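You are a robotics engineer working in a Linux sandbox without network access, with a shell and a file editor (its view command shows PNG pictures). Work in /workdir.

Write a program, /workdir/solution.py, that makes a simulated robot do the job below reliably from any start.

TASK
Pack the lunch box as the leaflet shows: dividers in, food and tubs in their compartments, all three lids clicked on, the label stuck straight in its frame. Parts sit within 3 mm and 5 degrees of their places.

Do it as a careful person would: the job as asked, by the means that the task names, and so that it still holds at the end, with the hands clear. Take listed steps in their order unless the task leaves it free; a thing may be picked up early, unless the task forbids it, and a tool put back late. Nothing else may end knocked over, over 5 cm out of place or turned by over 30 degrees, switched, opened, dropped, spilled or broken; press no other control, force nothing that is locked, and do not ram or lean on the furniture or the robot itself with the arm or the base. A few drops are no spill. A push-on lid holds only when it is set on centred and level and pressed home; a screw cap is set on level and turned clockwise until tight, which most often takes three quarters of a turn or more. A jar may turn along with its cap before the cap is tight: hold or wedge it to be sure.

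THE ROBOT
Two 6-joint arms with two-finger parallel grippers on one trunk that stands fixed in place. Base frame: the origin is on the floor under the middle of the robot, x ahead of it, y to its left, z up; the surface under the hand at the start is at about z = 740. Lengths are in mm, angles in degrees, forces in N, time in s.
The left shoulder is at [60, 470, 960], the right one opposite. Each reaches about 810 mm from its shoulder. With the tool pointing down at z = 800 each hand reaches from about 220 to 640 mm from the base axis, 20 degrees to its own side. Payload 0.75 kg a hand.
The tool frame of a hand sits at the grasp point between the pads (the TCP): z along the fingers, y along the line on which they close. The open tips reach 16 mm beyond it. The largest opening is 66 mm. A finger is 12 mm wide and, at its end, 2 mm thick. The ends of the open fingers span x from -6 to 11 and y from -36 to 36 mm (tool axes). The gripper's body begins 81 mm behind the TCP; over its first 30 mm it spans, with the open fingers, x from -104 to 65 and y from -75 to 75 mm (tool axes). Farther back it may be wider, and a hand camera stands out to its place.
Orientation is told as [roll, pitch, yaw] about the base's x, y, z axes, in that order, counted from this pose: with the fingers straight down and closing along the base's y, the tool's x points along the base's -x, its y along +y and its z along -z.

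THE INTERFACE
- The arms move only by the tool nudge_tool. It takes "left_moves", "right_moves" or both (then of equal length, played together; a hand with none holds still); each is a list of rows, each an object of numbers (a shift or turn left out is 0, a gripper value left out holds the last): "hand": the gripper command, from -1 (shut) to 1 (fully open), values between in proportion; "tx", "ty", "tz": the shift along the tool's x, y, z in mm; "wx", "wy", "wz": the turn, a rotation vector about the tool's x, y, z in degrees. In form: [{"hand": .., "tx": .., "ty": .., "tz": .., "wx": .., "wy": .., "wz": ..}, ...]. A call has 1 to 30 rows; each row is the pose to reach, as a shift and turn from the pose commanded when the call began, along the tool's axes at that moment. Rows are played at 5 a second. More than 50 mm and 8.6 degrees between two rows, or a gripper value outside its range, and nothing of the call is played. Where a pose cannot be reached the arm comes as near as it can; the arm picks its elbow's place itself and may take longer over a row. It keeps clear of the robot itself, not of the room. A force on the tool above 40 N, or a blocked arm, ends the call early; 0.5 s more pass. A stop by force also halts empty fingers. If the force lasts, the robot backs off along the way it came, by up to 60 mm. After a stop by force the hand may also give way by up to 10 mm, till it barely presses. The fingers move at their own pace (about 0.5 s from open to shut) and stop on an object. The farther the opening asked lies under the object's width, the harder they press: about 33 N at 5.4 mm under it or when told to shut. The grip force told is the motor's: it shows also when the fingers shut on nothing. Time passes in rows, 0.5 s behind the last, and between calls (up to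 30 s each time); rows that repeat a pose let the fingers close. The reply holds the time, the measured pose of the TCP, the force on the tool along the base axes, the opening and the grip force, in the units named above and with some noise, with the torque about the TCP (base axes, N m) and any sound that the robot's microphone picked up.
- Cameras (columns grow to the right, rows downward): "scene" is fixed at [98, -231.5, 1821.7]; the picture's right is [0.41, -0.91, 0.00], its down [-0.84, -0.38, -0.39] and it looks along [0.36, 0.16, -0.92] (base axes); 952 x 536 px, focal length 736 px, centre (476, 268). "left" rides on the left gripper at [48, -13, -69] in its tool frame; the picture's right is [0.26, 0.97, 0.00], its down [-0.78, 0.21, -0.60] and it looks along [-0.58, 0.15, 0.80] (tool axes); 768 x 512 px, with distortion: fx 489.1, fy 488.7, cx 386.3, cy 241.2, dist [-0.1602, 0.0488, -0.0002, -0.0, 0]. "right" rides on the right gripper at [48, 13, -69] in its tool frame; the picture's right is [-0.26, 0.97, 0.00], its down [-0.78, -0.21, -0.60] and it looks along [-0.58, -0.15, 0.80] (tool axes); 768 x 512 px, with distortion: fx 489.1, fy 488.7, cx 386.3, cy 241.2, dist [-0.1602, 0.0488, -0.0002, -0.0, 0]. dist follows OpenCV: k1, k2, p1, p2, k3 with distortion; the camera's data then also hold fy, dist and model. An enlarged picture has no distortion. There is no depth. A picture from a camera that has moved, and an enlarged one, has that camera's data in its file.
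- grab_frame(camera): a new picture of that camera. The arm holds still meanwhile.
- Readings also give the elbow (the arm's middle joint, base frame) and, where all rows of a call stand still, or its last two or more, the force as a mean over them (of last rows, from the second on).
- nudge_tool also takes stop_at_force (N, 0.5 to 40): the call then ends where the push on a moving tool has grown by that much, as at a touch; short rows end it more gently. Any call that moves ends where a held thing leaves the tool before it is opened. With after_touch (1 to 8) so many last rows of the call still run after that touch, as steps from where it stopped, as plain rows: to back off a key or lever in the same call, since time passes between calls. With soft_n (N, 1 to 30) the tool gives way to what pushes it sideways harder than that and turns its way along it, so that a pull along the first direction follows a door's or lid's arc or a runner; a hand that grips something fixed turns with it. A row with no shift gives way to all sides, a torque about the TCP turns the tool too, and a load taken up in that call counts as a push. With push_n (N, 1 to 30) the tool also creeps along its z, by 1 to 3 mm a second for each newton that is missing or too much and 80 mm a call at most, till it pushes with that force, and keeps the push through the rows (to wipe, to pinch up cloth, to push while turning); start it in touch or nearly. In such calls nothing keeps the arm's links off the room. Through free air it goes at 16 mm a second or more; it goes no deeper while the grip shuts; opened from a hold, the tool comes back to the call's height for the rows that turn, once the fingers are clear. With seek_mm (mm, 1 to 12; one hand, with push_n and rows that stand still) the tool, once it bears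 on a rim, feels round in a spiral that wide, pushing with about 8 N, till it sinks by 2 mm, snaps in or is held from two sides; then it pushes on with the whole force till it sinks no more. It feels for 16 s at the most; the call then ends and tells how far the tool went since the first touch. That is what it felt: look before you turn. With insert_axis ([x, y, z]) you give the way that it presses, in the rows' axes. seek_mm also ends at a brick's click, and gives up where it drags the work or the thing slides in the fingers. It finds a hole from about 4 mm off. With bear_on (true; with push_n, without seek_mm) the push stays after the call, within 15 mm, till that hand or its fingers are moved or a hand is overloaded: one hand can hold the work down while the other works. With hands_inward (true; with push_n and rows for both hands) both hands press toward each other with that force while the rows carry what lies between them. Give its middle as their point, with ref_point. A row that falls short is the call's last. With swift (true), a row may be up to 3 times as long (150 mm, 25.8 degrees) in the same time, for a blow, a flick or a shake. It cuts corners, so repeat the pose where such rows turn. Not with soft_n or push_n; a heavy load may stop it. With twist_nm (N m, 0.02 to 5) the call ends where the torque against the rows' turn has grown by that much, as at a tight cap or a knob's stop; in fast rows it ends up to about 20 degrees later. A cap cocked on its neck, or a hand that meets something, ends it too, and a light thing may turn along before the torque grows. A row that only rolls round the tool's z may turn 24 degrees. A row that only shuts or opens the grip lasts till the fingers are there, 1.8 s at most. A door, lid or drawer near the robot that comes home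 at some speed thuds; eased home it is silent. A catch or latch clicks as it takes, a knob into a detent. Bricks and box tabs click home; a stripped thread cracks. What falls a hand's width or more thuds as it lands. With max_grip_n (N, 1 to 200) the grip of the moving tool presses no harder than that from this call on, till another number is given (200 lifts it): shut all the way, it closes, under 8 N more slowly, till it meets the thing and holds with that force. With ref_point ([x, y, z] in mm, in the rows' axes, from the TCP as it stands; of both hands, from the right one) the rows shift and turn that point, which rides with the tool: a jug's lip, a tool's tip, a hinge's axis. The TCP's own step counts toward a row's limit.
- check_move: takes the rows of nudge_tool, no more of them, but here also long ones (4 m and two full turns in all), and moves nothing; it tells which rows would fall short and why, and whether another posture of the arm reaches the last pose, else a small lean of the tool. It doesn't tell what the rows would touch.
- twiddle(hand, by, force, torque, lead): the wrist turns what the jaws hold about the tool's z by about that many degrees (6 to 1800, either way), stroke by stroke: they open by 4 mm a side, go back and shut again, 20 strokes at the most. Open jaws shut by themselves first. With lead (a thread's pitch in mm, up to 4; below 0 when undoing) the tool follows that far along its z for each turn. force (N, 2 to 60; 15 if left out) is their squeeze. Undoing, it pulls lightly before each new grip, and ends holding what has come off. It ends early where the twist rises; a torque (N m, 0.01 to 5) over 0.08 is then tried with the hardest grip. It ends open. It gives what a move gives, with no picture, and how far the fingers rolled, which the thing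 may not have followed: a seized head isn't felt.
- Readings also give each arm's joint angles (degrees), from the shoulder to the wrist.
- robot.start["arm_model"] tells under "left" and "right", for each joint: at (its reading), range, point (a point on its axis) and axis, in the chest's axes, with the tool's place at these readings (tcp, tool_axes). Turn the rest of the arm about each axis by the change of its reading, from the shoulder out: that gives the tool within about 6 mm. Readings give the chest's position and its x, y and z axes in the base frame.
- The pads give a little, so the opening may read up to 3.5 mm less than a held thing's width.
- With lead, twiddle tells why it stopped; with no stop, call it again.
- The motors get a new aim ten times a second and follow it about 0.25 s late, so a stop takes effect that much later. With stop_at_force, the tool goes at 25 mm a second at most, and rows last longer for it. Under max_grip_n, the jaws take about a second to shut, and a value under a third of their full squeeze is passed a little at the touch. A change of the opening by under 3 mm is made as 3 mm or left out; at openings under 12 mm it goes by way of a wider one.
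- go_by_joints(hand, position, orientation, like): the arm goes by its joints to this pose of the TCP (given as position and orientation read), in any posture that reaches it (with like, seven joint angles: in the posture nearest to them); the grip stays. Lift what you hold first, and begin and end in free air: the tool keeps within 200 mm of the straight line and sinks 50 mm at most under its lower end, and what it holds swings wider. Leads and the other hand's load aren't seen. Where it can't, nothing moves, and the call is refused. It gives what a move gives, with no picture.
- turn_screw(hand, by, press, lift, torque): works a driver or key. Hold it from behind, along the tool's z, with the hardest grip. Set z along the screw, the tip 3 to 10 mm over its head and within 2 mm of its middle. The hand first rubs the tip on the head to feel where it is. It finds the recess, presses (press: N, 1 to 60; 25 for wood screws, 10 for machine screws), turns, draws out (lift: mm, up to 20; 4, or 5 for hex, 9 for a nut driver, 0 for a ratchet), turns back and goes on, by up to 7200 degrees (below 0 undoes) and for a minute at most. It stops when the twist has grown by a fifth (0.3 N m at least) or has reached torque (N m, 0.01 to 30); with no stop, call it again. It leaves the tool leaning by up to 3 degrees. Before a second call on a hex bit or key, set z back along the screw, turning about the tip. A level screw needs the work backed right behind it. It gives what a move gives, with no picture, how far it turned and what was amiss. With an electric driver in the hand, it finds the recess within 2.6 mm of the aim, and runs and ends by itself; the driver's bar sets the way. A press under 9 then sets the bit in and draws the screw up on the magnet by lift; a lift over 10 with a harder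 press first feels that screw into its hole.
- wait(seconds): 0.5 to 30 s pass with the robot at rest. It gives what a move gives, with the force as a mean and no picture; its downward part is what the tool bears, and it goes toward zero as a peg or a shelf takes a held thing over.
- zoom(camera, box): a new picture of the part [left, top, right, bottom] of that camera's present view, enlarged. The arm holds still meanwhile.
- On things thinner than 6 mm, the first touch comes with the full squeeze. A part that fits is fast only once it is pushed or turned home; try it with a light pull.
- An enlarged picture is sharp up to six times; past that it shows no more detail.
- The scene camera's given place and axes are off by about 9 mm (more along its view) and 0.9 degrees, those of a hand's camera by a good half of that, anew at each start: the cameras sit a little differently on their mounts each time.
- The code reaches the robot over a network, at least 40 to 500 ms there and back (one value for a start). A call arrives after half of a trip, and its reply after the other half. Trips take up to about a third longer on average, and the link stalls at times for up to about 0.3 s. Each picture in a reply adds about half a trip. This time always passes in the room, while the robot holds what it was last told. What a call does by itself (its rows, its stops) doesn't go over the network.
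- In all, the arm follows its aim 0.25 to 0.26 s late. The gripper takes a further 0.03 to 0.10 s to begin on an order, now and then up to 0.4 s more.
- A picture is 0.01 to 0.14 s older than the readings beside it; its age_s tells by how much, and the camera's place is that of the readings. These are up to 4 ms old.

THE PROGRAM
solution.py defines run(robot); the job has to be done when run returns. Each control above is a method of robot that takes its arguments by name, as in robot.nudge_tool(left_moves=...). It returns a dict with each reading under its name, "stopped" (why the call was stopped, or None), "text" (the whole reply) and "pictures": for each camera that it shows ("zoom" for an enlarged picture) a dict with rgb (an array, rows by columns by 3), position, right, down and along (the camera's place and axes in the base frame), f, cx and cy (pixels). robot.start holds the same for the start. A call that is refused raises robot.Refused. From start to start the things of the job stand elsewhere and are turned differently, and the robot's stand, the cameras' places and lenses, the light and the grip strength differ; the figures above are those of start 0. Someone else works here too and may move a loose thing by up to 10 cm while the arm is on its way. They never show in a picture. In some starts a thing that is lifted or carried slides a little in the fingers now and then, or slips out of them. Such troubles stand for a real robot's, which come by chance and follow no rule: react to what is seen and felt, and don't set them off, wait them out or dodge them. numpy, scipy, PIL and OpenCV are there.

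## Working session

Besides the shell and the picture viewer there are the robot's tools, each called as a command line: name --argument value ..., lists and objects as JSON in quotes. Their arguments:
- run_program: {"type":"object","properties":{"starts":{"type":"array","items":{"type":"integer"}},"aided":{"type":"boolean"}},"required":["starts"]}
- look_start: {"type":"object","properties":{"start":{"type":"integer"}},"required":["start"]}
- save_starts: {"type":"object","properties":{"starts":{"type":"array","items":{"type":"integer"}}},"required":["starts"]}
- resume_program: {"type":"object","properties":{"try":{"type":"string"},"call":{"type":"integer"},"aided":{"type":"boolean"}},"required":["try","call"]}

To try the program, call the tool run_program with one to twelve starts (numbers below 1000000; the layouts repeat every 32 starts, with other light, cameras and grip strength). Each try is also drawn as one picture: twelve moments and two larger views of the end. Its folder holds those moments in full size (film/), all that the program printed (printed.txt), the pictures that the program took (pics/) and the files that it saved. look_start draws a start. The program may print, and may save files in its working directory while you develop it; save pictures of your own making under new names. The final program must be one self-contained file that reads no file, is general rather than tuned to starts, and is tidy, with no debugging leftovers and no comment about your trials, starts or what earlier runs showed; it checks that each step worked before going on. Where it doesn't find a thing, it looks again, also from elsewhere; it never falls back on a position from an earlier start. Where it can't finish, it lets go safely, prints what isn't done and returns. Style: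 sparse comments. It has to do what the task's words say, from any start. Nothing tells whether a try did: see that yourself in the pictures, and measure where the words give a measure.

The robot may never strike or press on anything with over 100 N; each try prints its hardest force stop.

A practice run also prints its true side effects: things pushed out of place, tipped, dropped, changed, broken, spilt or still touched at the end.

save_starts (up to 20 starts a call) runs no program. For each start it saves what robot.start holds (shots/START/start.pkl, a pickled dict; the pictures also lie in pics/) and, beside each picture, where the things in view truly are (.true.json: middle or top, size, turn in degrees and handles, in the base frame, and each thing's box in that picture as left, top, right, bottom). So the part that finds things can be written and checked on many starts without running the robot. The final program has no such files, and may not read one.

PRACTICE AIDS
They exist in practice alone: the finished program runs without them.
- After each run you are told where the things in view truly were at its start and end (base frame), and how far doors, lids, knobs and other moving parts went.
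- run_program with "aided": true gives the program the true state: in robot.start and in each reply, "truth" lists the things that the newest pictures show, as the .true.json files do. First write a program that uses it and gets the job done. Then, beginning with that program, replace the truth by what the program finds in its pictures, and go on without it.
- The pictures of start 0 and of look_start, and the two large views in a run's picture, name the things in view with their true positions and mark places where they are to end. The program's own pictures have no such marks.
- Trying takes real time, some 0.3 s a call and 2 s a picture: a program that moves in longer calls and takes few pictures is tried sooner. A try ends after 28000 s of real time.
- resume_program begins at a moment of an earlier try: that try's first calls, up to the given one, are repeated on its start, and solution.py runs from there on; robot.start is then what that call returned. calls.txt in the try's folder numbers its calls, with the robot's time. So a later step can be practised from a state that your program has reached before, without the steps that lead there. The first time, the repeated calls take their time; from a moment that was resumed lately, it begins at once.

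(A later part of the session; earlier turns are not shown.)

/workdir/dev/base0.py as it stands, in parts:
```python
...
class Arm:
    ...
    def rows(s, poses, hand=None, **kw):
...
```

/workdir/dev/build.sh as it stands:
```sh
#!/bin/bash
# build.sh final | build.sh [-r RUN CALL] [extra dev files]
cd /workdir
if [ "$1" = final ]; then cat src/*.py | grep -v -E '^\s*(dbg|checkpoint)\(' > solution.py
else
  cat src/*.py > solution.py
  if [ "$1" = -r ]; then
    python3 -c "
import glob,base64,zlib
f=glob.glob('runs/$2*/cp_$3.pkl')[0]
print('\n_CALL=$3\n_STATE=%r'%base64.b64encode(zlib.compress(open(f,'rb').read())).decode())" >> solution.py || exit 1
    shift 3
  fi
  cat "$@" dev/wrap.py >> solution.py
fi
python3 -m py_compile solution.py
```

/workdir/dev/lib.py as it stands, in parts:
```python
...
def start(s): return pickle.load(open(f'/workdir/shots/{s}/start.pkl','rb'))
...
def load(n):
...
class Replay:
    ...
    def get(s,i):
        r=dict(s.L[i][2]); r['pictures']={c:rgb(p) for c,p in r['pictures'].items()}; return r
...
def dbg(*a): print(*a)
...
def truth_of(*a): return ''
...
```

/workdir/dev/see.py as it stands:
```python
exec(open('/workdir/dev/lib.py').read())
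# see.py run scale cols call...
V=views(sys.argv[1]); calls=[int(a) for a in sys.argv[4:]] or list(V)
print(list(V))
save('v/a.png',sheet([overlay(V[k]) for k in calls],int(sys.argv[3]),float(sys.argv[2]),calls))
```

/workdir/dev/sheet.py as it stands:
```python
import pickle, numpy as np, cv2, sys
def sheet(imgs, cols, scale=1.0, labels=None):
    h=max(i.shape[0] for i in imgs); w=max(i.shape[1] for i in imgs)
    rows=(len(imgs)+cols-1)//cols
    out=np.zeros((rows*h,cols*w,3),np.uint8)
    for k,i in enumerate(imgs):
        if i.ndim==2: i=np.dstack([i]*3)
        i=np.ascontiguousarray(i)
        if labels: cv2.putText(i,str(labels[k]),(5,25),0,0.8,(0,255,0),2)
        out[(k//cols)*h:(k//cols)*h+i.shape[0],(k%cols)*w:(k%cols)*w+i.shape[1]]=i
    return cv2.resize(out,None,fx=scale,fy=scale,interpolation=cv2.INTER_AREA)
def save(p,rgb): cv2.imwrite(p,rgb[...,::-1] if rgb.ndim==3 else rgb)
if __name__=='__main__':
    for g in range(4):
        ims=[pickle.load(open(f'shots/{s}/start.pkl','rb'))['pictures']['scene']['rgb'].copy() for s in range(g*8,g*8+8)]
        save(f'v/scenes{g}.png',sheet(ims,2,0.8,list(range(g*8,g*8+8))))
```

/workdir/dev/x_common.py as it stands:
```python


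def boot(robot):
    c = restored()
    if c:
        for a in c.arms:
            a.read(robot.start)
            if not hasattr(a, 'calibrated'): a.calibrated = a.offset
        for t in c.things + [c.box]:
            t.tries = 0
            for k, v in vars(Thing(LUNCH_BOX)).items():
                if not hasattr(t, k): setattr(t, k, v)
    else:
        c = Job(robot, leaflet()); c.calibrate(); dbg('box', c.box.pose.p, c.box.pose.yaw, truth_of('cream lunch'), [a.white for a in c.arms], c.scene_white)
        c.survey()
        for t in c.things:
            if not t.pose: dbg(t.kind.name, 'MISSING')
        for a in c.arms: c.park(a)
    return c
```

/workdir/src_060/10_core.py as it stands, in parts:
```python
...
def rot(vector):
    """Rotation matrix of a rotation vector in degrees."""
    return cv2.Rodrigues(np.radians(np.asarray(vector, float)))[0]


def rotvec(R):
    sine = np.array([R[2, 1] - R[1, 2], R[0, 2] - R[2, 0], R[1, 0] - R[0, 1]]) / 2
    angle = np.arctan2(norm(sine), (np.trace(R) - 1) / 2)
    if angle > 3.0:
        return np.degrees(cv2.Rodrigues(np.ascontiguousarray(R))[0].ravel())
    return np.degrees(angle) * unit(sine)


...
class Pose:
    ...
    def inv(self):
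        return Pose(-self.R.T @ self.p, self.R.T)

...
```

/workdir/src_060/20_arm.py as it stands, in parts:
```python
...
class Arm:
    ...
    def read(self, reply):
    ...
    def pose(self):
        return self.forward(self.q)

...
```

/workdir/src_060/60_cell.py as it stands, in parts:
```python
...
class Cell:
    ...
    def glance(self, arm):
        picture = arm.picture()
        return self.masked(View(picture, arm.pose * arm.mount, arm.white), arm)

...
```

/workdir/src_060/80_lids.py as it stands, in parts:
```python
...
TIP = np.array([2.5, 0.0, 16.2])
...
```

View /workdir/v/a.png

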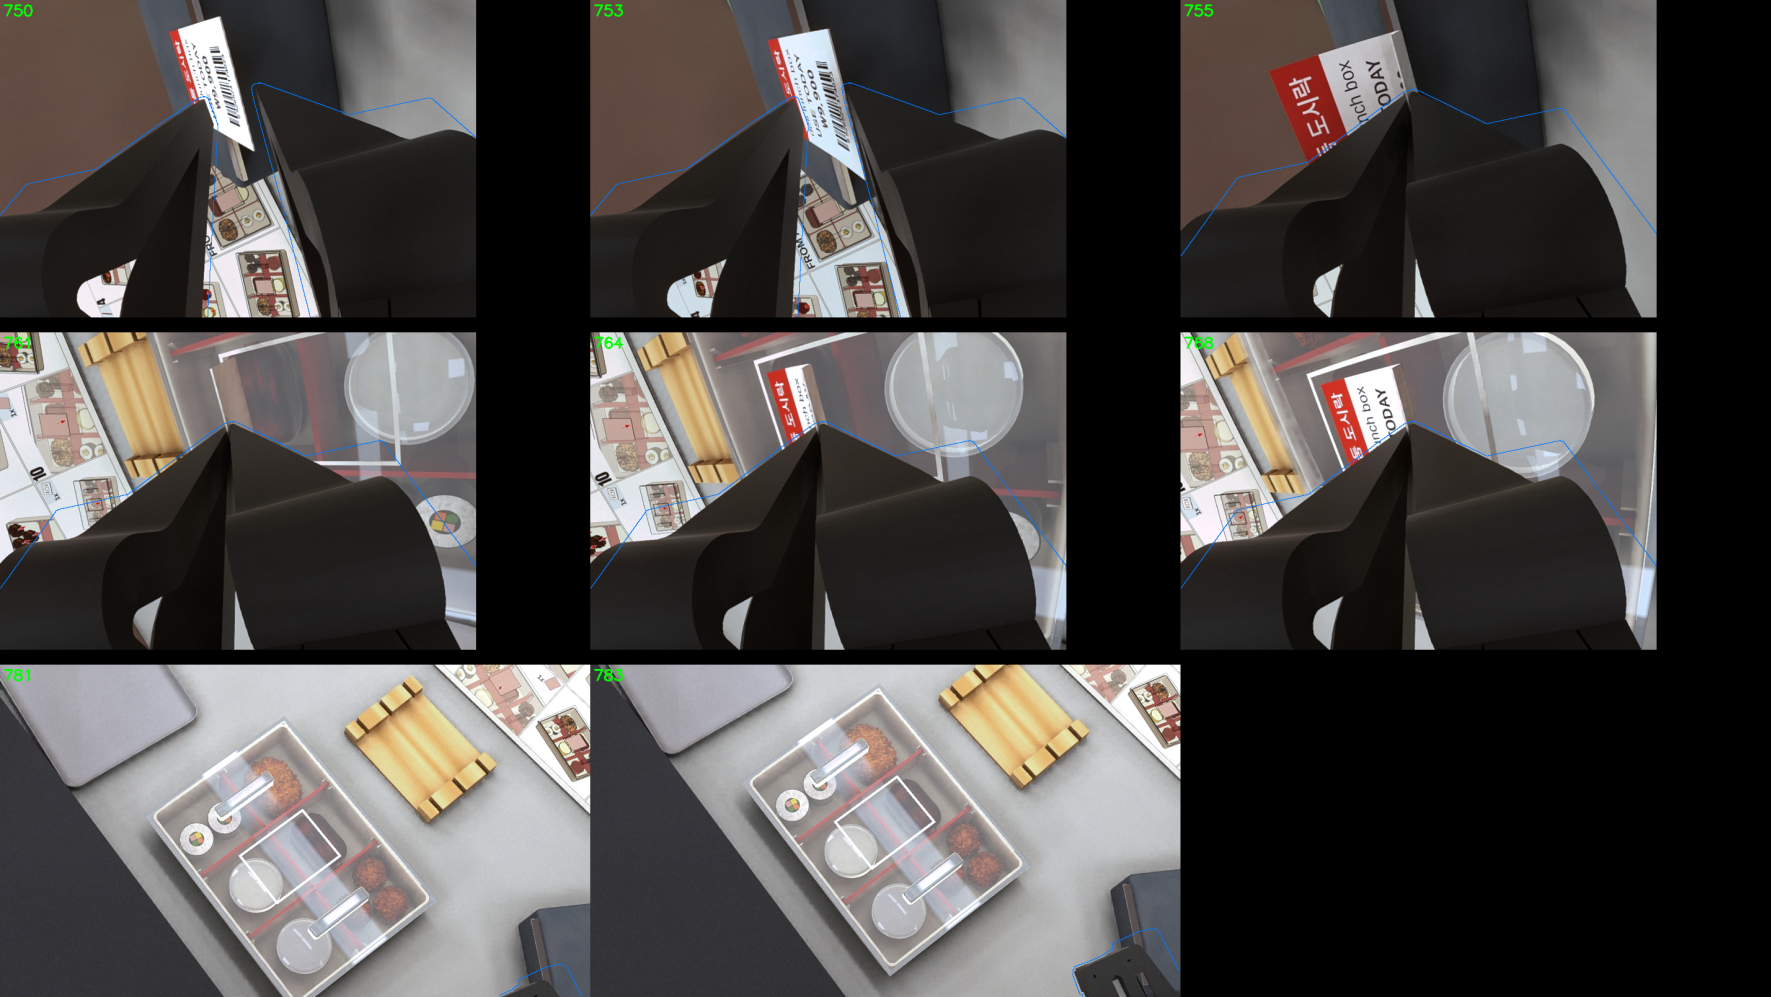

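View /workdir/runs/060_start76/film.png

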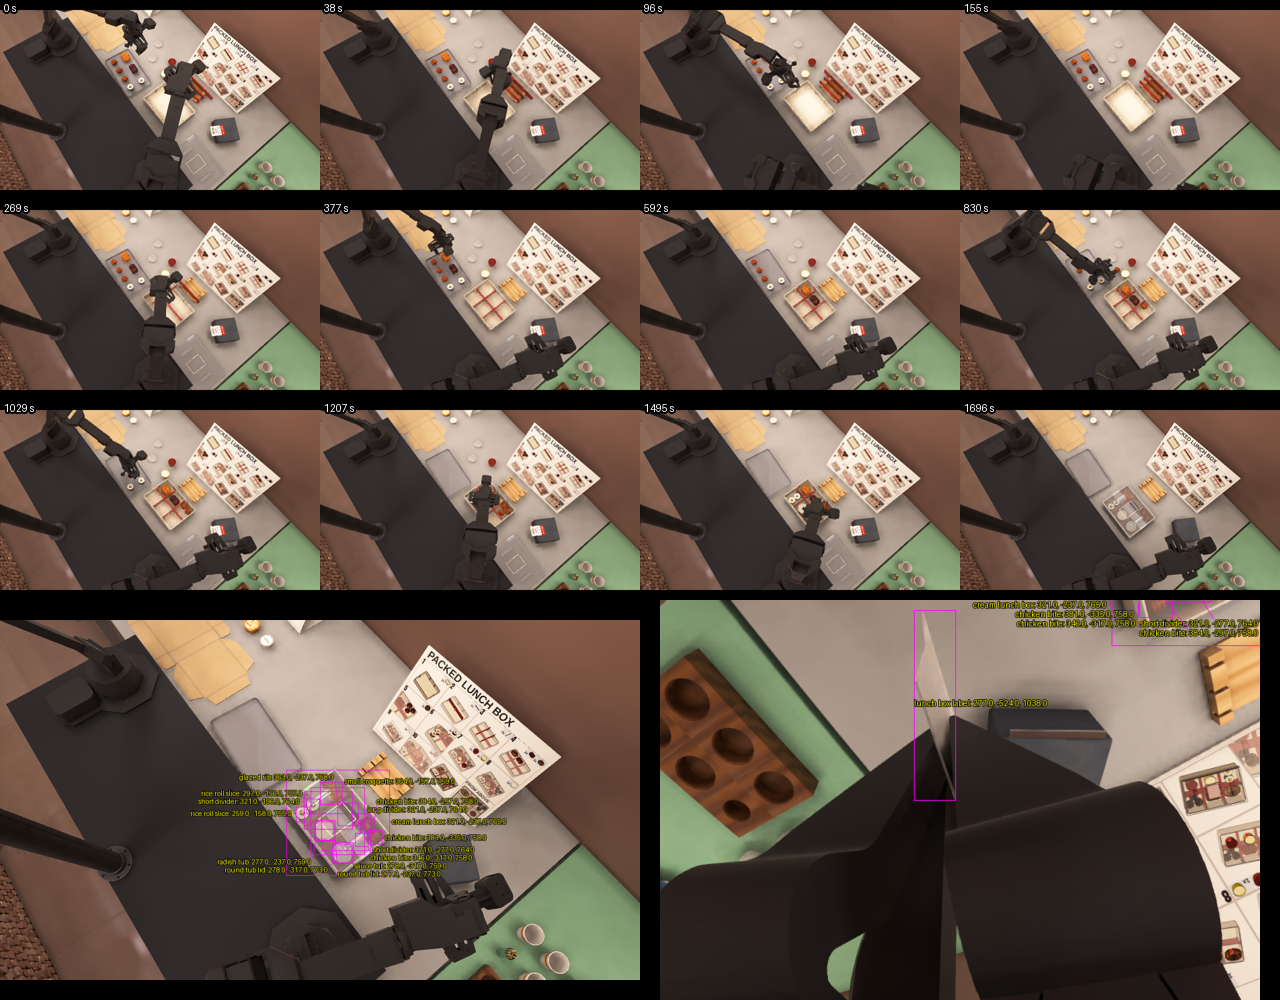

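```bash
cd /workdir && cat dev/wrap.py; python3 - <<'E'
exec(open('dev/lib.py').read())
L=load('060_start76')
for k in (767,769,770):
    n,kw,r=L[k]; rows=kw['right_moves']; print(k,{a:b for a,b in kw.items() if a!='right_moves'})
    for x in rows[::2]: print('  ',np.array([x[a] for a in ('tx','ty','tz','wx','wy','wz')]),x.get('hand'))
E
for r in runs/060_*; do grep -h -E " band " $r/dev.txt | tail -2 | head -1| cut -c1-150; done
```

```text
import pickle as _pickle, sys as _sys, traceback as _tb, time as _time, io as _io, base64 as _b64, zlib as _zlib
np.set_printoptions(precision=2, suppress=True, linewidth=220)
_R = [None]
def dbg(*a):
    print('[%d]' % getattr(_R[0], 'n', 0), *a)
def truth_of(word, near=None):
    ts = [t for t in (getattr(_R[0], 'truth', None) or []) if word in t['name']]
    if near is not None: ts = sorted(ts, key=lambda t: norm(np.array(t['centre'][:2]) - near[:2]))[:1]
    return [(t['centre'], t['yaw'], t['tilt']) for t in ts]
class _P(_pickle.Pickler):
    def persistent_id(s, o):
        if o is _R[0]: return 'robot'
        if isinstance(o, (type, Kind)):
            for k, v in list(globals().items()):
                if v is o and not k.startswith('_'): return 'g:' + k
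        if isinstance(o, np.ndarray) and o.size > 20000: return 'z:' + repr(o.shape)
        if isinstance(o, dict) and 'pictures' in o: return 'reply'
class _U(_pickle.Unpickler):
    def persistent_load(s, i):
        return _R[0] if i == 'robot' else _R[0].start if i == 'reply' else globals()[i[2:]] if i[0] == 'g' else np.zeros(eval(i[2:]), np.uint8)
def checkpoint(state):
    with open('cp_%d.pkl' % _R[0].n, 'wb') as f: _P(f).dump(state)
    print('== checkpoint', _R[0].n, 't', getattr(_R[0], 't', 0))
def restored():
    s = globals().get('_STATE')
    if s: _R[0].n = _CALL
    return s and _U(_io.BytesIO(_zlib.decompress(_b64.b64decode(s)))).load()
class _Log:
    def __init__(s, robot):
        s._r = robot; s.start = robot.start; s.Refused = robot.Refused; s.n = 0; s.truth = robot.start.get('truth'); s.t = 0
        s._f = open('log.pkl', 'wb'); s._put('start', {}, robot.start)
    def _put(s, name, kw, r):
        r = dict(r); r['pictures'] = {c: {k: v for k, v in p.items() if k != 'rgb'} for c, p in r.get('pictures', {}).items()}
        _pickle.dump((name, kw, r), s._f); s._f.flush()
    def __getattr__(s, name):
        def call(**kw):
            try: r = getattr(s._r, name)(**kw)
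            except s.Refused as e: print('   <refused>', name, e, kw if name[0] == 'g' else ''); raise
            s._put(name, kw, r); s.n += 1; s.t = r.get('time_s', s.t)
            if r.get('pictures') and 'truth' in r: s.truth = r['truth']
            if r.get('stopped') or r.get('heard') or 'out of reach' in r['text']:
                print('   <call %d t=%s>' % (s.n, r.get('time_s')), r.get('stopped'), [l for l in r['text'].split('\n') if 'heard' in l or 'out of reach' in l])
            return r
        return call
_glance, _scene = Cell.glance, Cell.scene
def _keep(v):
    with open('views.pkl', 'ab') as f: _pickle.dump((_R[0].n, v.pose.p, v.pose.R, np.packbits(v.hidden), v.white), f)
    return v
Cell.glance = lambda s, *a: _keep(_glance(s, *a))
Cell.scene = lambda s, *a: _keep(_scene(s, *a))
_run = run
def run(robot):
    out = _sys.stdout; _sys.stdout = open('dev.txt', 'w', buffering=1); t0 = _time.time()
    try:
        _R[0] = _Log(robot); _run(_R[0])
    except Exception:
        _tb.print_exc(file=_sys.stdout); print(_tb.format_exc()[-300:], file=out)
    finally:
        print('real %.0f s, cpu %.0f s, sim %s' % (_time.time() - t0, _time.process_time(), _R[0].t)); _sys.stdout = out
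def true_seat(thing):
    b = truth_of('cream lunch'); word = {'rice roll': 'roll', 'tub lid': 'round tub', 'closed tub': ' tub lid'}.get(thing.kind.name, thing.kind.name); t = truth_of(word, thing.pose.p)
    if not b or not t: return ''
    box = standing(*b[0][0][:2], TABLE, b[0][1] + round(wrap(thing.box.pose.yaw - b[0][1]) / 180) * 180)
    box = standing(*box.p, box.yaw + 0.5 * np.clip(wrap(thing.box.pose.yaw - box.yaw), -0.5, 0.5))
    return 'true', (box.inv()(t[0][0]) - thing.place.p - UP * thing.kind.height / 2).round(1), round(wrap(t[0][1] - box.yaw - thing.place.yaw, 180)), t[0][2]
Solid.bevel = 0.0
767 {}
   [ 0.16  5.88  6.35 -0.44  0.69 -0.55] None
   [ 0.18  8.65  8.64 -0.45  0.79 -0.61] None
   [ 0.05  9.58  9.53 -0.45  0.79 -0.62] None
   [-0.38 11.57 11.49 -0.47  0.77 -0.64] None
   [-0.62 12.85 12.57 -0.48  0.76 -0.65] None
   [-0.87 14.27 13.71 -0.49  0.74 -0.65] None
   [-1.36 16.33 16.   -0.51  0.72 -0.67] None
   [-1.57 17.22 16.99 -0.52  0.71 -0.67] None
769 {'max_grip_n': 200.0}
   [0. 0. 0. 0. 0. 0.] -0.7575757575757576
770 {}
   [ 0.69 -2.47 -5.23  0.09 -0.39  0.66] None
   [  1.17  -0.5  -10.61   0.16  -0.38   0.49] None
   [  1.02   1.26 -17.46   0.3   -0.46   0.43] None
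   [  0.93   2.25 -21.29   0.37  -0.51   0.4 ] None
   [  0.91   2.48 -22.21   0.39  -0.52   0.4 ] None
   [ -2.49  -2.89 -27.39   0.65  -1.06   0.83] None
   [ -0.79  -7.22 -33.96   0.7   -1.01   0.87] None
   [  0.92 -11.54 -40.53   0.74  -0.96   0.92] None
   [  1.87 -13.96 -44.21   0.76  -0.93   0.95] None
   [  2.1  -14.54 -45.09   0.77  -0.93   0.95] None
[725]       band [ 0.35 -0.01  0.  ] 0.0 tilt 2 fit 1.00 vis 0.78 [([318.0, -234.0, 805.0], -83.0, 2)] [([310.0, -234.0, 765.0], -84.0, 0)]
[813]       band [-0.66  0.19  0.  ] -0.4 tilt 0 fit 1.00 vis 0.78 [([365.0, -81.0, 803.0], -106.0, 0)] [([360.0, -81.0, 765.0], -105.0, 0)]
[821]       band [-1.08  0.06  0.  ] 0.4 tilt 2 fit 1.00 vis 0.66 [([367.0, -157.0, 804.0], -9.0, 2)] [([367.0, -161.0, 765.0], -9.0, 0)]
[778]       band [0.73 0.28 0.  ] 0.1 tilt 0 fit 1.00 vis 0.81 [([380.0, -103.0, 803.0], -99.0, 0)] [([375.0, -101.0, 765.0], 80.0, 0)]
[820]       band [0.45 1.03 0.  ] -0.2 tilt 0 fit 1.00 vis 0.95 [([316.0, -56.0, 805.0], -82.0, 0)] [([307.0, -57.0, 765.0], -82.0, 0)]
[777]       band [0.21 0.78 0.  ] -0.3 tilt 2 fit 0.99 vis 0.81 [([417.0, -223.0, 806.0], -76.0, 4)] [([410.0, -225.0, 765.0], 104.0, 0)]
[665]       band [0.1  0.53 0.  ] 0.3 tilt 1 fit 1.00 vis 0.68 [([357.0, -207.0, 804.0], -89.0, 4)] [([351.0, -207.0, 765.0], -89.0, 0)]
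[908]       band [0.42 0.51 0.  ] 0.2 tilt 2 fit 1.00 vis 0.72 [([314.0, -116.0, 805.0], -100.0, 1)] [([306.0, -114.0, 765.0], -100.0, 0)]
[771]       band [-0.97  1.06  0.  ] 0.4 tilt 3 fit 1.00 vis 0.85 [([414.0, -146.0, 804.0], -6.0, 1)] [([416.0, -151.0, 765.0], -6.0, 0)]
[766]       band [-1.01 -0.26  0.  ] 0.1 tilt 14 fit 1.00 vis 0.62 [([354.0, -209.0, 812.0], -90.0, 31)] [([347.0, -210.0, 765.0], -90.0, 0)]
[813]       band [-1.28  0.38  0.  ] 0.6 tilt 0 fit 1.00 vis 0.81 [([372.0, -251.0, 804.0], -90.0, 3)] [([366.0, -252.0, 765.0], -90.0, 0)]
```

```bash
cd /workdir && python3 - <<'E'
exec(open('dev/lib.py').read())
L=load('060_start76')
rows=L[770][1]['right_moves']
open('dev/x_rel.py','w').write('''
ROWS=%r
def run(robot):
    c = boot(robot); arm = c.right
    def look(t):
        c.glance(arm); dbg(t, arm.pose(TIP), arm.force, arm.width, truth_of('label'), truth_of('cream'))
    look('start')
    arm.read(robot.nudge_tool(right_moves=[dict(hand=-0.7576)], max_grip_n=200.0)); look('open')
    P=[Pose()]+[Pose([r['tx'],r['ty'],r['tz']],rot([r['wx'],r['wy'],r['wz']])) for r in ROWS]
    for a,b in ((0,2),(2,4),(4,6),(6,9),(9,12),(12,15),(15,19)):
        rr=[P[a].inv()*P[k] for k in range(a+1,b+1)]
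        arm.read(robot.nudge_tool(right_moves=[dict(zip(("tx","ty","tz","wx","wy","wz"),map(float,np.r_[s.p,rotvec(s.R)]))) for s in rr])); look('row %%d'%%b)
''' % rows)
E
dev/build.sh -r 060_start76 743 dev/x_common.py dev/x_rel.py
```

```text
(no output)
```

resume_program --try "runs/060_start76" --call 768 --aided true

```text
start 76: the program ran to its end; ended at 1671 s after 17 calls; force stops 0; side effects: none; picture: runs/066_start76/film.png
truly, at the start (base frame, mm): cream lunch box middle [342.0, -215.0, 765.0], turned -88.0 degrees; long divider middle [560.0, -216.0, 766.0], turned -87.0 degrees; short divider middle [490.0, -219.0, 766.0], turned -87.0 degrees; short divider middle [525.0, -218.0, 766.0], turned -87.0 degrees; small croquette middle [323.0, 202.0, 759.0], turned -94.0 degrees; glazed rib middle [316.0, 102.0, 758.0], turned -94.0 degrees; rice roll slice middle [308.0, 7.0, 755.0], turned -94.0 degrees; rice roll slice middle [233.0, 13.0, 755.0], turned -94.0 degrees; chicken bite middle [246.0, 212.0, 758.0], turned -94.0 degrees; chicken bite middle [241.0, 145.0, 758.0], turned -94.0 degrees; chicken bite middle [236.0, 79.0, 758.0], turned -94.0 degrees; radish tub middle [448.0, -43.0, 755.0], turned -2.0 degrees; sauce tub middle [530.0, -6.0, 755.0], turned 124.0 degrees; lunch box label middle [450.0, -484.0, 815.0], turned -121.0 degrees; round tub lid middle [551.0, 160.0, 745.0], turned -109.0 degrees; round tub lid middle [455.0, 97.0, 745.0], turned 156.0 degrees
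truly, at the end (base frame, mm): cream lunch box middle [347.0, -211.0, 765.0], turned -90.0 degrees; long divider middle [347.0, -211.0, 764.0], turned -90.0 degrees; short divider middle [347.0, -251.0, 764.0], turned -180.0 degrees; short divider middle [347.0, -170.0, 764.0], turned -180.0 degrees; small croquette middle [389.0, -130.0, 759.0], turned -89.0 degrees; glazed rib middle [389.0, -210.0, 758.0], turned -89.0 degrees; rice roll slice middle [284.0, -132.0, 755.0], turned -98.0 degrees; chicken bite middle [408.0, -308.0, 758.0], turned -80.0 degrees; chicken bite middle [373.0, -290.0, 758.0], turned -140.0 degrees; chicken bite middle [410.0, -270.0, 758.0], turned 149.0 degrees; radish tub middle [303.0, -211.0, 759.0], turned -1.0 degrees; sauce tub middle [305.0, -291.0, 759.0], turned 111.0 degrees; lunch box label middle [346.0, -211.0, 793.0], turned -90.0 degrees; round tub lid middle [305.0, -291.0, 773.0], turned -168.0 degrees; round tub lid middle [303.0, -211.0, 773.0], turned 127.0 degrees; lunch box lid middle [347.0, -211.0, 796.0], turned -89.0 degrees
```

```bash
cd /workdir && cat runs/066_start76/dev.txt | cut -c1-200; python3 dev/see.py 066_start76 0.5 3
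```

```text
[744] start [ 326.16 -209.21  807.62] [0.6 1.3 3. ] 0.0 [([352.0, -211.0, 803.0], -90.0, 3)] [([347.0, -210.0, 765.0], -90.0, 0)]
[746] open [ 324.95 -209.59  806.39] [-0.3 -1.3  1.5] 8.2 [([350.0, -211.0, 802.0], -90.0, 0)] [([347.0, -211.0, 765.0], -90.0, 0)]
[748] row 2 [ 322.98 -210.86  807.85] [ 1.9  4.8 -3.4] 8.2 [([349.0, -211.0, 801.0], -90.0, 0)] [([347.0, -211.0, 765.0], -90.0, 0)]
[750] row 4 [ 317.62 -208.77  812.08] [ 3.1  5.3 -4. ] 8.2 [([346.0, -211.0, 793.0], -90.0, 0)] [([347.0, -211.0, 765.0], -90.0, 0)]
[752] row 6 [ 312.76 -207.8   816.74] [ 2.3  5.5 -3.3] 8.2 [([346.0, -211.0, 793.0], -90.0, 0)] [([347.0, -211.0, 765.0], -90.0, 0)]
[754] row 9 [ 311.81 -207.24  817.93] [ 2.4  4.4 -3.6] 8.2 [([346.0, -211.0, 793.0], -90.0, 0)] [([347.0, -211.0, 765.0], -90.0, 0)]
[756] row 12 [ 311.54 -206.53  825.96] [ 1.2  0.2 -4.3] 8.2 [([346.0, -211.0, 793.0], -90.0, 0)] [([347.0, -211.0, 765.0], -90.0, 0)]
[758] row 15 [ 310.4  -207.81  837.51] [-0.5 -1.  -4.4] 8.2 [([346.0, -211.0, 793.0], -90.0, 0)] [([347.0, -211.0, 765.0], -90.0, 0)]
[760] row 19 [ 311.42 -207.72  843.34] [ 0.  -2.1 -4.1] 8.2 [([346.0, -211.0, 793.0], -90.0, 0)] [([347.0, -211.0, 765.0], -90.0, 0)]
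real 29 s, cpu 2 s, sim 1670.1
[744, 746, 748, 750, 752, 754, 756, 758, 760]
```

View /workdir/v/a.png

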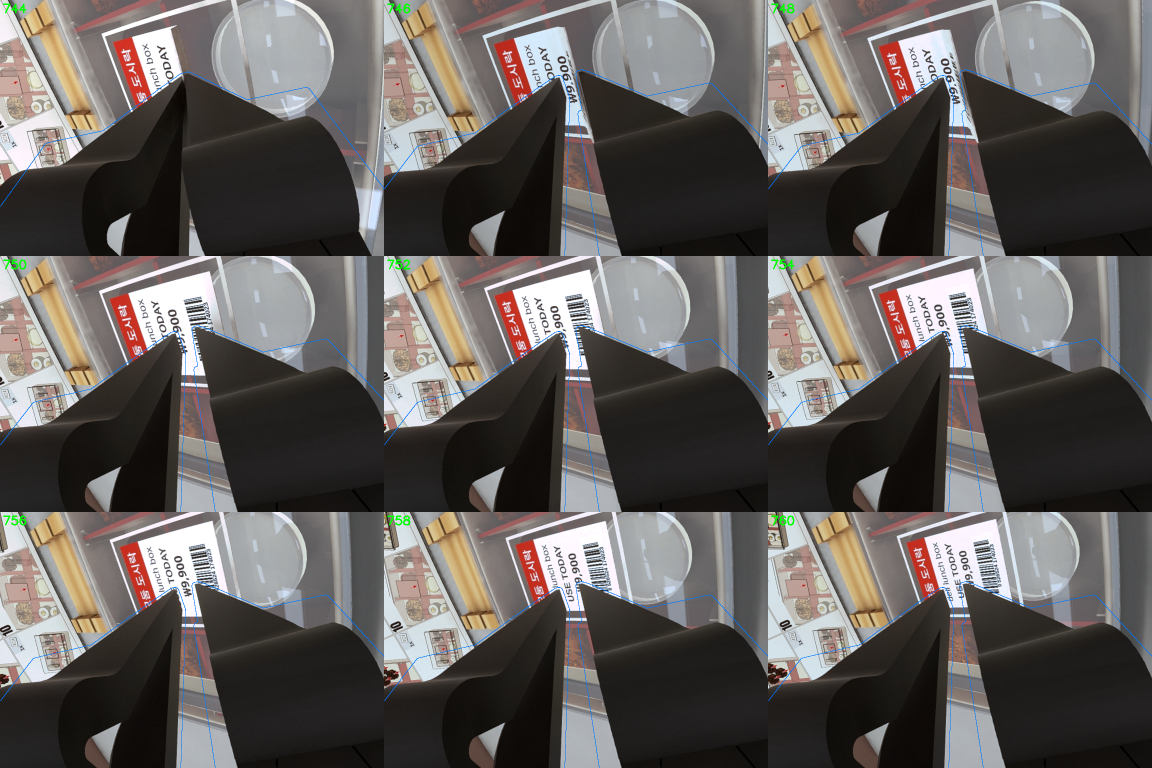

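```bash
cd /workdir && sed -i 's/^    look(.start.)$//; s/; look(.open.)$//; s/for a,b in ((0,2).*/for a,b in ((0,19),):/' dev/x_rel.py && tail -12 dev/x_rel.py && dev/build.sh -r 060_start76 743 dev/x_common.py dev/x_rel.py
```

```text
ROWS=[{'tx': 0.6889620689218532, 'ty': -2.465220400372459, 'tz': -5.233660715487247, 'wx': 0.09455226269769737, 'wy': -0.3879197653202924, 'wz': 0.6595802111082859}, {'tx': 1.2516007341139925, 'ty': -1.3874472022206419, 'tz': -7.18649832297109, 'wx': 0.09838631747727657, 'wy': -0.33488394605267074, 'wz': 0.5475689492288223}, {'tx': 1.173583383631069, 'ty': -0.5039865267123105, 'tz': -10.609228150239971, 'wx': 0.16428579151714723, 'wy': -0.37703476934547725, 'wz': 0.4892219364843189}, {'tx': 1.0953772742463457, 'ty': 0.3785865180894916, 'tz': -14.032145666456813, 'wx': 0.23023023975808496, 'wy': -0.4192345556613906, 'wz': 0.4523223687016409}, {'tx': 1.016962697732879, 'ty': 1.2603055650226906, 'tz': -17.455257804230484, 'wx': 0.2962320006072929, 'wy': -0.46149612990445293, 'wz': 0.42559668458625155}, {'tx': 0.9619382340200104, 'ty': 1.8770192106062495, 'tz': -19.85155579457279, 'wx': 0.34246740615487864, 'wy': -0.49112017618533416, 'wz': 0.4103216189837427}, {'tx': 0.9288674017381595, 'ty': 2.246859658858966, 'tz': -21.289382964344554, 'wx': 0.37022220838919595, 'wy': -0.5089112460199229, 'wz': 0.4018978819840052}, {'tx': 0.9131040895341016, 'ty': 2.422925638683182, 'tz': -21.974075507322652, 'wx': 0.3834422264798045, 'wy': -0.5173876718064784, 'wz': 0.3980297057303135}, {'tx': 0.9075623027173947, 'ty': 2.4844387702866015, 'tz': -22.213846498498413, 'wx': 0.38807802181559176, 'wy': -0.5203743266132851, 'wz': 0.39670925614078284}, {'tx': -1.104181856654293, 'ty': 0.05689064650084674, 'tz': -24.290629618994274, 'wx': 0.5255159156286267, 'wy':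 -0.8160972893165009, 'wz': 0.6222854205733572}, {'tx': -2.4924311105076526, 'ty': -2.8945572196769263, 'tz': -27.390545205068292, 'wx': 0.6530284707479157, 'wy': -1.0621995603174834, 'wz': 0.8295996181005184}, {'tx': -1.6417341160647538, 'ty': -5.0576693721703805, 'tz': -30.675336225184765, 'wx': 0.6751755104103729, 'wy': -1.0372835051538565, 'wz': 0.8514907781735098}, {'tx': -0.7901019405611578, 'ty': -7.21961739297592, 'tz': -33.96005973360769, 'wx': 0.6970586523825658, 'wy': -1.0121987185487922, 'wz': 0.8738021606681596}, {'tx': 0.06242999656706161, 'ty': -9.380347343973767, 'tz': -37.2447052646196, 'wx': 0.7186641362655442, 'wy': -0.986953513568574, 'wz': 0.8965293707208778}, {'tx': 0.9158256861422274, 'ty': -11.539806749913964, 'tz': -40.529262464007786, 'wx': 0.7399785467402182, 'wy': -0.9615562866865499, 'wz': 0.9196676707105651}, {'tx': 1.5136970579529248, 'ty': -13.050645012439645, 'tz': -42.82839446400766, 'wx': 0.7547184398977582, 'wy': -0.9436923055163104, 'wz': 0.9361063795997864}, {'tx': 1.8726091832916154, 'ty': -13.956830042608203, 'tz': -44.20784903765838, 'wx': 0.7634890200100519, 'wy': -0.9329413658358019, 'wz': 0.9460643473931681}, {'tx': 2.0435686079463835, 'ty': -14.388261581779375, 'tz': -44.864725402327906, 'wx': 0.7676458068248129, 'wy': -0.9278135228999874, 'wz': 0.9508310624047174}, {'tx': 2.1034118745791943, 'ty': -14.539248608983144, 'tz': -45.09462986990178, 'wx': 0.7690975783160763, 'wy': -0.9260173439073183, 'wz': 0.9525030512767629}]
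def run(robot):
    c = boot(robot); arm = c.right
    def look(t):
        c.glance(arm); dbg(t, arm.pose(TIP), arm.force, arm.width, truth_of('label'), truth_of('cream'))

    arm.read(robot.nudge_tool(right_moves=[dict(hand=-0.7576)], max_grip_n=200.0))
    P=[Pose()]+[Pose([r['tx'],r['ty'],r['tz']],rot([r['wx'],r['wy'],r['wz']])) for r in ROWS]
    for a,b in ((0,19),):
        rr=[P[a].inv()*P[k] for k in range(a+1,b+1)]
        arm.read(robot.nudge_tool(right_moves=[dict(zip(("tx","ty","tz","wx","wy","wz"),map(float,np.r_[s.p,rotvec(s.R)]))) for s in rr])); look('row %d'%b)
```

resume_program --try "runs/060_start76" --call 768 --aided true

```text
start 76: the program ran to its end; ended at 1660 s after 3 calls; force stops 0; side effects: none; picture: runs/067_start76/film.png
truly, at the start (base frame, mm): cream lunch box middle [342.0, -215.0, 765.0], turned -88.0 degrees; long divider middle [560.0, -216.0, 766.0], turned -87.0 degrees; short divider middle [490.0, -219.0, 766.0], turned -87.0 degrees; short divider middle [525.0, -218.0, 766.0], turned -87.0 degrees; small croquette middle [323.0, 202.0, 759.0], turned -94.0 degrees; glazed rib middle [316.0, 102.0, 758.0], turned -94.0 degrees; rice roll slice middle [308.0, 7.0, 755.0], turned -94.0 degrees; rice roll slice middle [233.0, 13.0, 755.0], turned -94.0 degrees; chicken bite middle [246.0, 212.0, 758.0], turned -94.0 degrees; chicken bite middle [241.0, 145.0, 758.0], turned -94.0 degrees; chicken bite middle [236.0, 79.0, 758.0], turned -94.0 degrees; radish tub middle [448.0, -43.0, 755.0], turned -2.0 degrees; sauce tub middle [530.0, -6.0, 755.0], turned 124.0 degrees; lunch box label middle [450.0, -484.0, 815.0], turned -121.0 degrees; round tub lid middle [551.0, 160.0, 745.0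], turned -109.0 degrees; round tub lid middle [455.0, 97.0, 745.0], turned 156.0 degrees
truly, at the end (base frame, mm): cream lunch box middle [347.0, -210.0, 765.0], turned -90.0 degrees; long divider middle [347.0, -210.0, 764.0], turned -90.0 degrees; short divider middle [347.0, -251.0, 764.0], turned -180.0 degrees; short divider middle [347.0, -170.0, 764.0], turned -180.0 degrees; small croquette middle [389.0, -130.0, 759.0], turned -89.0 degrees; glazed rib middle [389.0, -210.0, 758.0], turned -89.0 degrees; rice roll slice middle [284.0, -132.0, 755.0], turned -98.0 degrees; chicken bite middle [408.0, -308.0, 758.0], turned -80.0 degrees; chicken bite middle [373.0, -290.0, 758.0], turned -140.0 degrees; chicken bite middle [410.0, -270.0, 758.0], turned 149.0 degrees; radish tub middle [303.0, -211.0, 759.0], turned -1.0 degrees; sauce tub middle [304.0, -291.0, 759.0], turned 111.0 degrees; lunch box label middle [346.0, -211.0, 793.0], turned -90.0 degrees; round tub lid middle [304.0, -291.0, 773.0], turned -168.0 degrees; round tub lid middle [303.0, -211.0, 773.0], turned 127.0 degrees; lunch box lid middle [347.0, -210.0, 796.0], turned -89.0 degrees
```

```bash
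cd /workdir && python3 - <<'E'
exec(open('dev/lib.py').read())
L=load('060_start76')
open('dev/x_rel.py','w').write('''
CALLS=%r
def run(robot):
    c = boot(robot); arm = c.right
    def look(t):
        c.glance(arm); dbg(t, arm.pose(TIP), arm.force, arm.width, truth_of('label'), truth_of('cream'))
    for k,kw in CALLS:
        arm.read(robot.nudge_tool(**kw))
        if k>770: look(k)
''' % [(k,L[k][1]) for k in range(769,778)])
for k in range(766,773): print(k,L[k][0],L[k][2]['time_s'] if 'time_s' in L[k][2] else None, L[k][2]['text'][:300].replace('\n',' | '))
E
dev/build.sh -r 060_start76 743 dev/x_common.py dev/x_rel.py
```

```text
766 grab_frame None taken
767 nudge_tool 1652.7 time_s: 1652.7 | left_position: [272.4, 529.4, 1063.7] | left_orientation: [-1.6, 0.4, 14.8] | left_ft_force: [0.4, -0.1, -0.8] | left_ft_torque: [-0.01, 0.01, 0.01] | left_width: 65.8 | left_finger_force: 0.1 | left_joint angles: [-17.1, -25.9, 0.0, 114.5, 1.6, 92.0, -2.3] | left_elbow: [-14.0, 447.0, 1256.0] | righ
768 grab_frame None taken
769 nudge_tool 1654.8 time_s: 1654.8 | left_position: [272.4, 529.4, 1063.7] | left_orientation: [-1.6, 0.4, 14.8] | left_ft_force: [0.2, -0.6, -0.8] | left_mean force: [-0.07, -0.02, 0.0] | left_ft_torque: [0.0, -0.02, 0.0] | left_width: 65.8 | left_finger_force: 0.1 | left_joint angles: [-17.1, -25.9, 0.0, 114.5, 1.6, 92.0, -2.3] | left
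770 nudge_tool 1659.5 time_s: 1659.5 | left_position: [272.4, 529.4, 1063.7] | left_orientation: [-1.6, 0.4, 14.8] | left_ft_force: [-0.9, 0.1, 0.4] | left_ft_torque: [0.04, 0.01, 0.0] | left_width: 65.8 | left_finger_force: 0.0 | left_joint angles: [-17.1, -26.0, 0.0, 114.5, 1.6, 92.0, -2.3] | left_elbow: [-14.0, 447.0, 1256.0] | right_p
771 nudge_tool 1663.7 time_s: 1663.7 | left_position: [272.4, 529.4, 1063.7] | left_orientation: [-1.6, 0.4, 14.8] | left_ft_force: [0.6, 0.5, -0.1] | left_ft_torque: [-0.01, 0.01, 0.0] | left_width: 65.8 | left_finger_force: 0.0 | left_joint angles: [-17.1, -26.0, 0.0, 114.5, 1.6, 92.0, -2.3] | left_elbow: [-14.0, 447.0, 1256.0] | right_
772 nudge_tool 1665.4 time_s: 1665.4 | left_position: [272.4, 529.4, 1063.7] | left_orientation: [-1.6, 0.4, 14.8] | left_ft_force: [-0.3, -0.5, -0.3] | left_ft_torque: [0.02, -0.02, 0.0] | left_width: 65.8 | left_finger_force: 0.1 | left_joint angles: [-17.1, -26.0, 0.0, 114.5, 1.6, 92.0, -2.3] | left_elbow: [-14.0, 447.0, 1256.0] | righ
```

resume_program --try "runs/060_start76" --call 768 --aided true

```text
start 76: the program ran to its end; ended at 1682 s after 16 calls; force stops 0; side effects: lb label is still touched; picture: runs/068_start76/film.png
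truly, at the start (base frame, mm): cream lunch box middle [342.0, -215.0, 765.0], turned -88.0 degrees; long divider middle [560.0, -216.0, 766.0], turned -87.0 degrees; short divider middle [490.0, -219.0, 766.0], turned -87.0 degrees; short divider middle [525.0, -218.0, 766.0], turned -87.0 degrees; small croquette middle [323.0, 202.0, 759.0], turned -94.0 degrees; glazed rib middle [316.0, 102.0, 758.0], turned -94.0 degrees; rice roll slice middle [308.0, 7.0, 755.0], turned -94.0 degrees; rice roll slice middle [233.0, 13.0, 755.0], turned -94.0 degrees; chicken bite middle [246.0, 212.0, 758.0], turned -94.0 degrees; chicken bite middle [241.0, 145.0, 758.0], turned -94.0 degrees; chicken bite middle [236.0, 79.0, 758.0], turned -94.0 degrees; radish tub middle [448.0, -43.0, 755.0], turned -2.0 degrees; sauce tub middle [530.0, -6.0, 755.0], turned 124.0 degrees; lunch box label middle [450.0, -484.0, 815.0], turned -121.0 degrees; round tub lid middle [551.0, 160.0, 745.0], turned -109.0 degrees; round tub lid middle [455.0, 97.0, 745.0], turned 156.0 degrees
truly, at the end (base frame, mm): cream lunch box middle [347.0, -210.0, 765.0], turned -90.0 degrees; long divider middle [347.0, -210.0, 764.0], turned -90.0 degrees; short divider middle [347.0, -250.0, 764.0], turned -180.0 degrees; short divider middle [347.0, -169.0, 764.0], turned -180.0 degrees; small croquette middle [389.0, -130.0, 759.0], turned -89.0 degrees; glazed rib middle [389.0, -210.0, 758.0], turned -89.0 degrees; rice roll slice middle [322.0, -130.0, 755.0], turned -111.0 degrees; rice roll slice middle [284.0, -131.0, 755.0], turned -98.0 degrees; chicken bite middle [408.0, -308.0, 758.0], turned -80.0 degrees; chicken bite middle [373.0, -290.0, 758.0], turned -140.0 degrees;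 chicken bite middle [410.0, -270.0, 758.0], turned 149.0 degrees; radish tub middle [303.0, -210.0, 759.0], turned -1.0 degrees; lunch box label middle [346.0, -211.0, 793.0], turned -90.0 degrees; round tub lid middle [305.0, -290.0, 773.0], turned -168.0 degrees; round tub lid middle [303.0, -210.0, 773.0], turned 127.0 degrees; lunch box lid middle [347.0, -210.0, 796.0], turned -89.0 degrees
```

```bash
cd /workdir && cat runs/068_start76/dev.txt | cut -c1-200;  python3 dev/see.py 068_start76 0.5 3
```

```text
[747] 771 [ 368.54 -195.55  813.18] [-0.2  0.6  2.8] 0.0 [([346.0, -211.0, 793.0], -90.0, 0)] [([347.0, -210.0, 765.0], -90.0, 0)]
[749] 772 [ 369.85 -195.76  799.71] [0.4 1.1 1.1] 0.0 [([346.0, -211.0, 793.0], -90.0, 0)] [([347.0, -210.0, 765.0], -90.0, 0)]
[751] 773 [ 367.34 -198.08  794.09] [-5.1 -3.1  1.8] 0.0 [([346.0, -211.0, 793.0], -90.0, 0)] [([347.0, -210.0, 765.0], -90.0, 0)]
[753] 774 [ 367.38 -198.1   794.06] [-2.  -0.5  5.3] 0.0 [([346.0, -211.0, 793.0], -90.0, 0)] [([347.0, -210.0, 765.0], -90.0, 0)]
[755] 775 [ 367.58 -198.86  793.97] [ 4.7  6.8 -1.2] 0.0 [([346.0, -211.0, 793.0], -90.0, 0)] [([347.0, -210.0, 765.0], -90.0, 0)]
[757] 776 [ 366.95 -199.89  794.12] [ 5.   5.1 -3.2] 0.0 [([346.0, -211.0, 793.0], -90.0, 0)] [([347.0, -210.0, 765.0], -90.0, 0)]
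[759] 777 [ 346.08 -219.37  793.74] [ 0.5  1.2 13.7] 0.0 [([346.0, -211.0, 793.0], -90.0, 0)] [([347.0, -210.0, 765.0], -90.0, 0)]
real 39 s, cpu 1 s, sim 1681.2
[747, 749, 751, 753, 755, 757, 759]
```

```bash
cd /workdir && cat dev/ed.py; cat t_park.py; python3 - <<'E'
exec(open('dev/lib.py').read())
S=[102,134,203,212,235,262,284,115,230,200,296,103]
save('v/a.png',sheet([start(s)['pictures']['scene']['rgb'] for s in S],3,0.62,S))
E
```

```text
def sub(path, old, new):
    path = __import__('glob').glob('/workdir/src/%s*.py' % path)[0] if len(path) == 2 else path
    s = open(path).read()
    assert s.count(old) == 1, (path, old, s.count(old))
    open(path, 'w').write(s.replace(old, new))
exec(open('/workdir/dev/lib.py').read())
def hid(c,v,arm,q,pts):
    uv=v.project(pts); cov=np.zeros(len(pts),bool)
    for part in arm_parts(arm,q):
        hull=cv2.convexHull(np.float32(v.project(part)))
        cov|=np.array([cv2.pointPolygonTest(hull,tuple(u),True)>-3 for u in uv])
    return cov.mean()
sw=list(range(-155,106,20)); print(np.array(sw))
for s in (102,115,134,200,203,212,230,235,262,284,296,249,240,258,0,17):
    st=start(s); c=Cell(Still(st),[]); p=st['pictures']['scene']; v=View(p,told_pose(p))
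    b=[t for t in truth(s) if 'cream' in t['name']][0]; B=standing(*b['centre'][:2],TABLE,b['yaw'])
    box=B(block(np.linspace(-140,140,9),np.linspace(-105,105,7),(50,)))
    if s==102: print(c.right.limits)
    for a in c.arms:
        r=[hid(c,v,a,np.r_[w,READY[1:]],box) for w in sw]
        if max(r[3:9])>0: print(s,a.side[0],(np.array(r)*100).astype(int))Traceback (most recent call last):
  File "<stdin>", line 3, in <module>
  File "<string>", line 6, in start
FileNotFoundError: [Errno 2] No such file or directory: '/workdir/shots/103/start.pkl'
```

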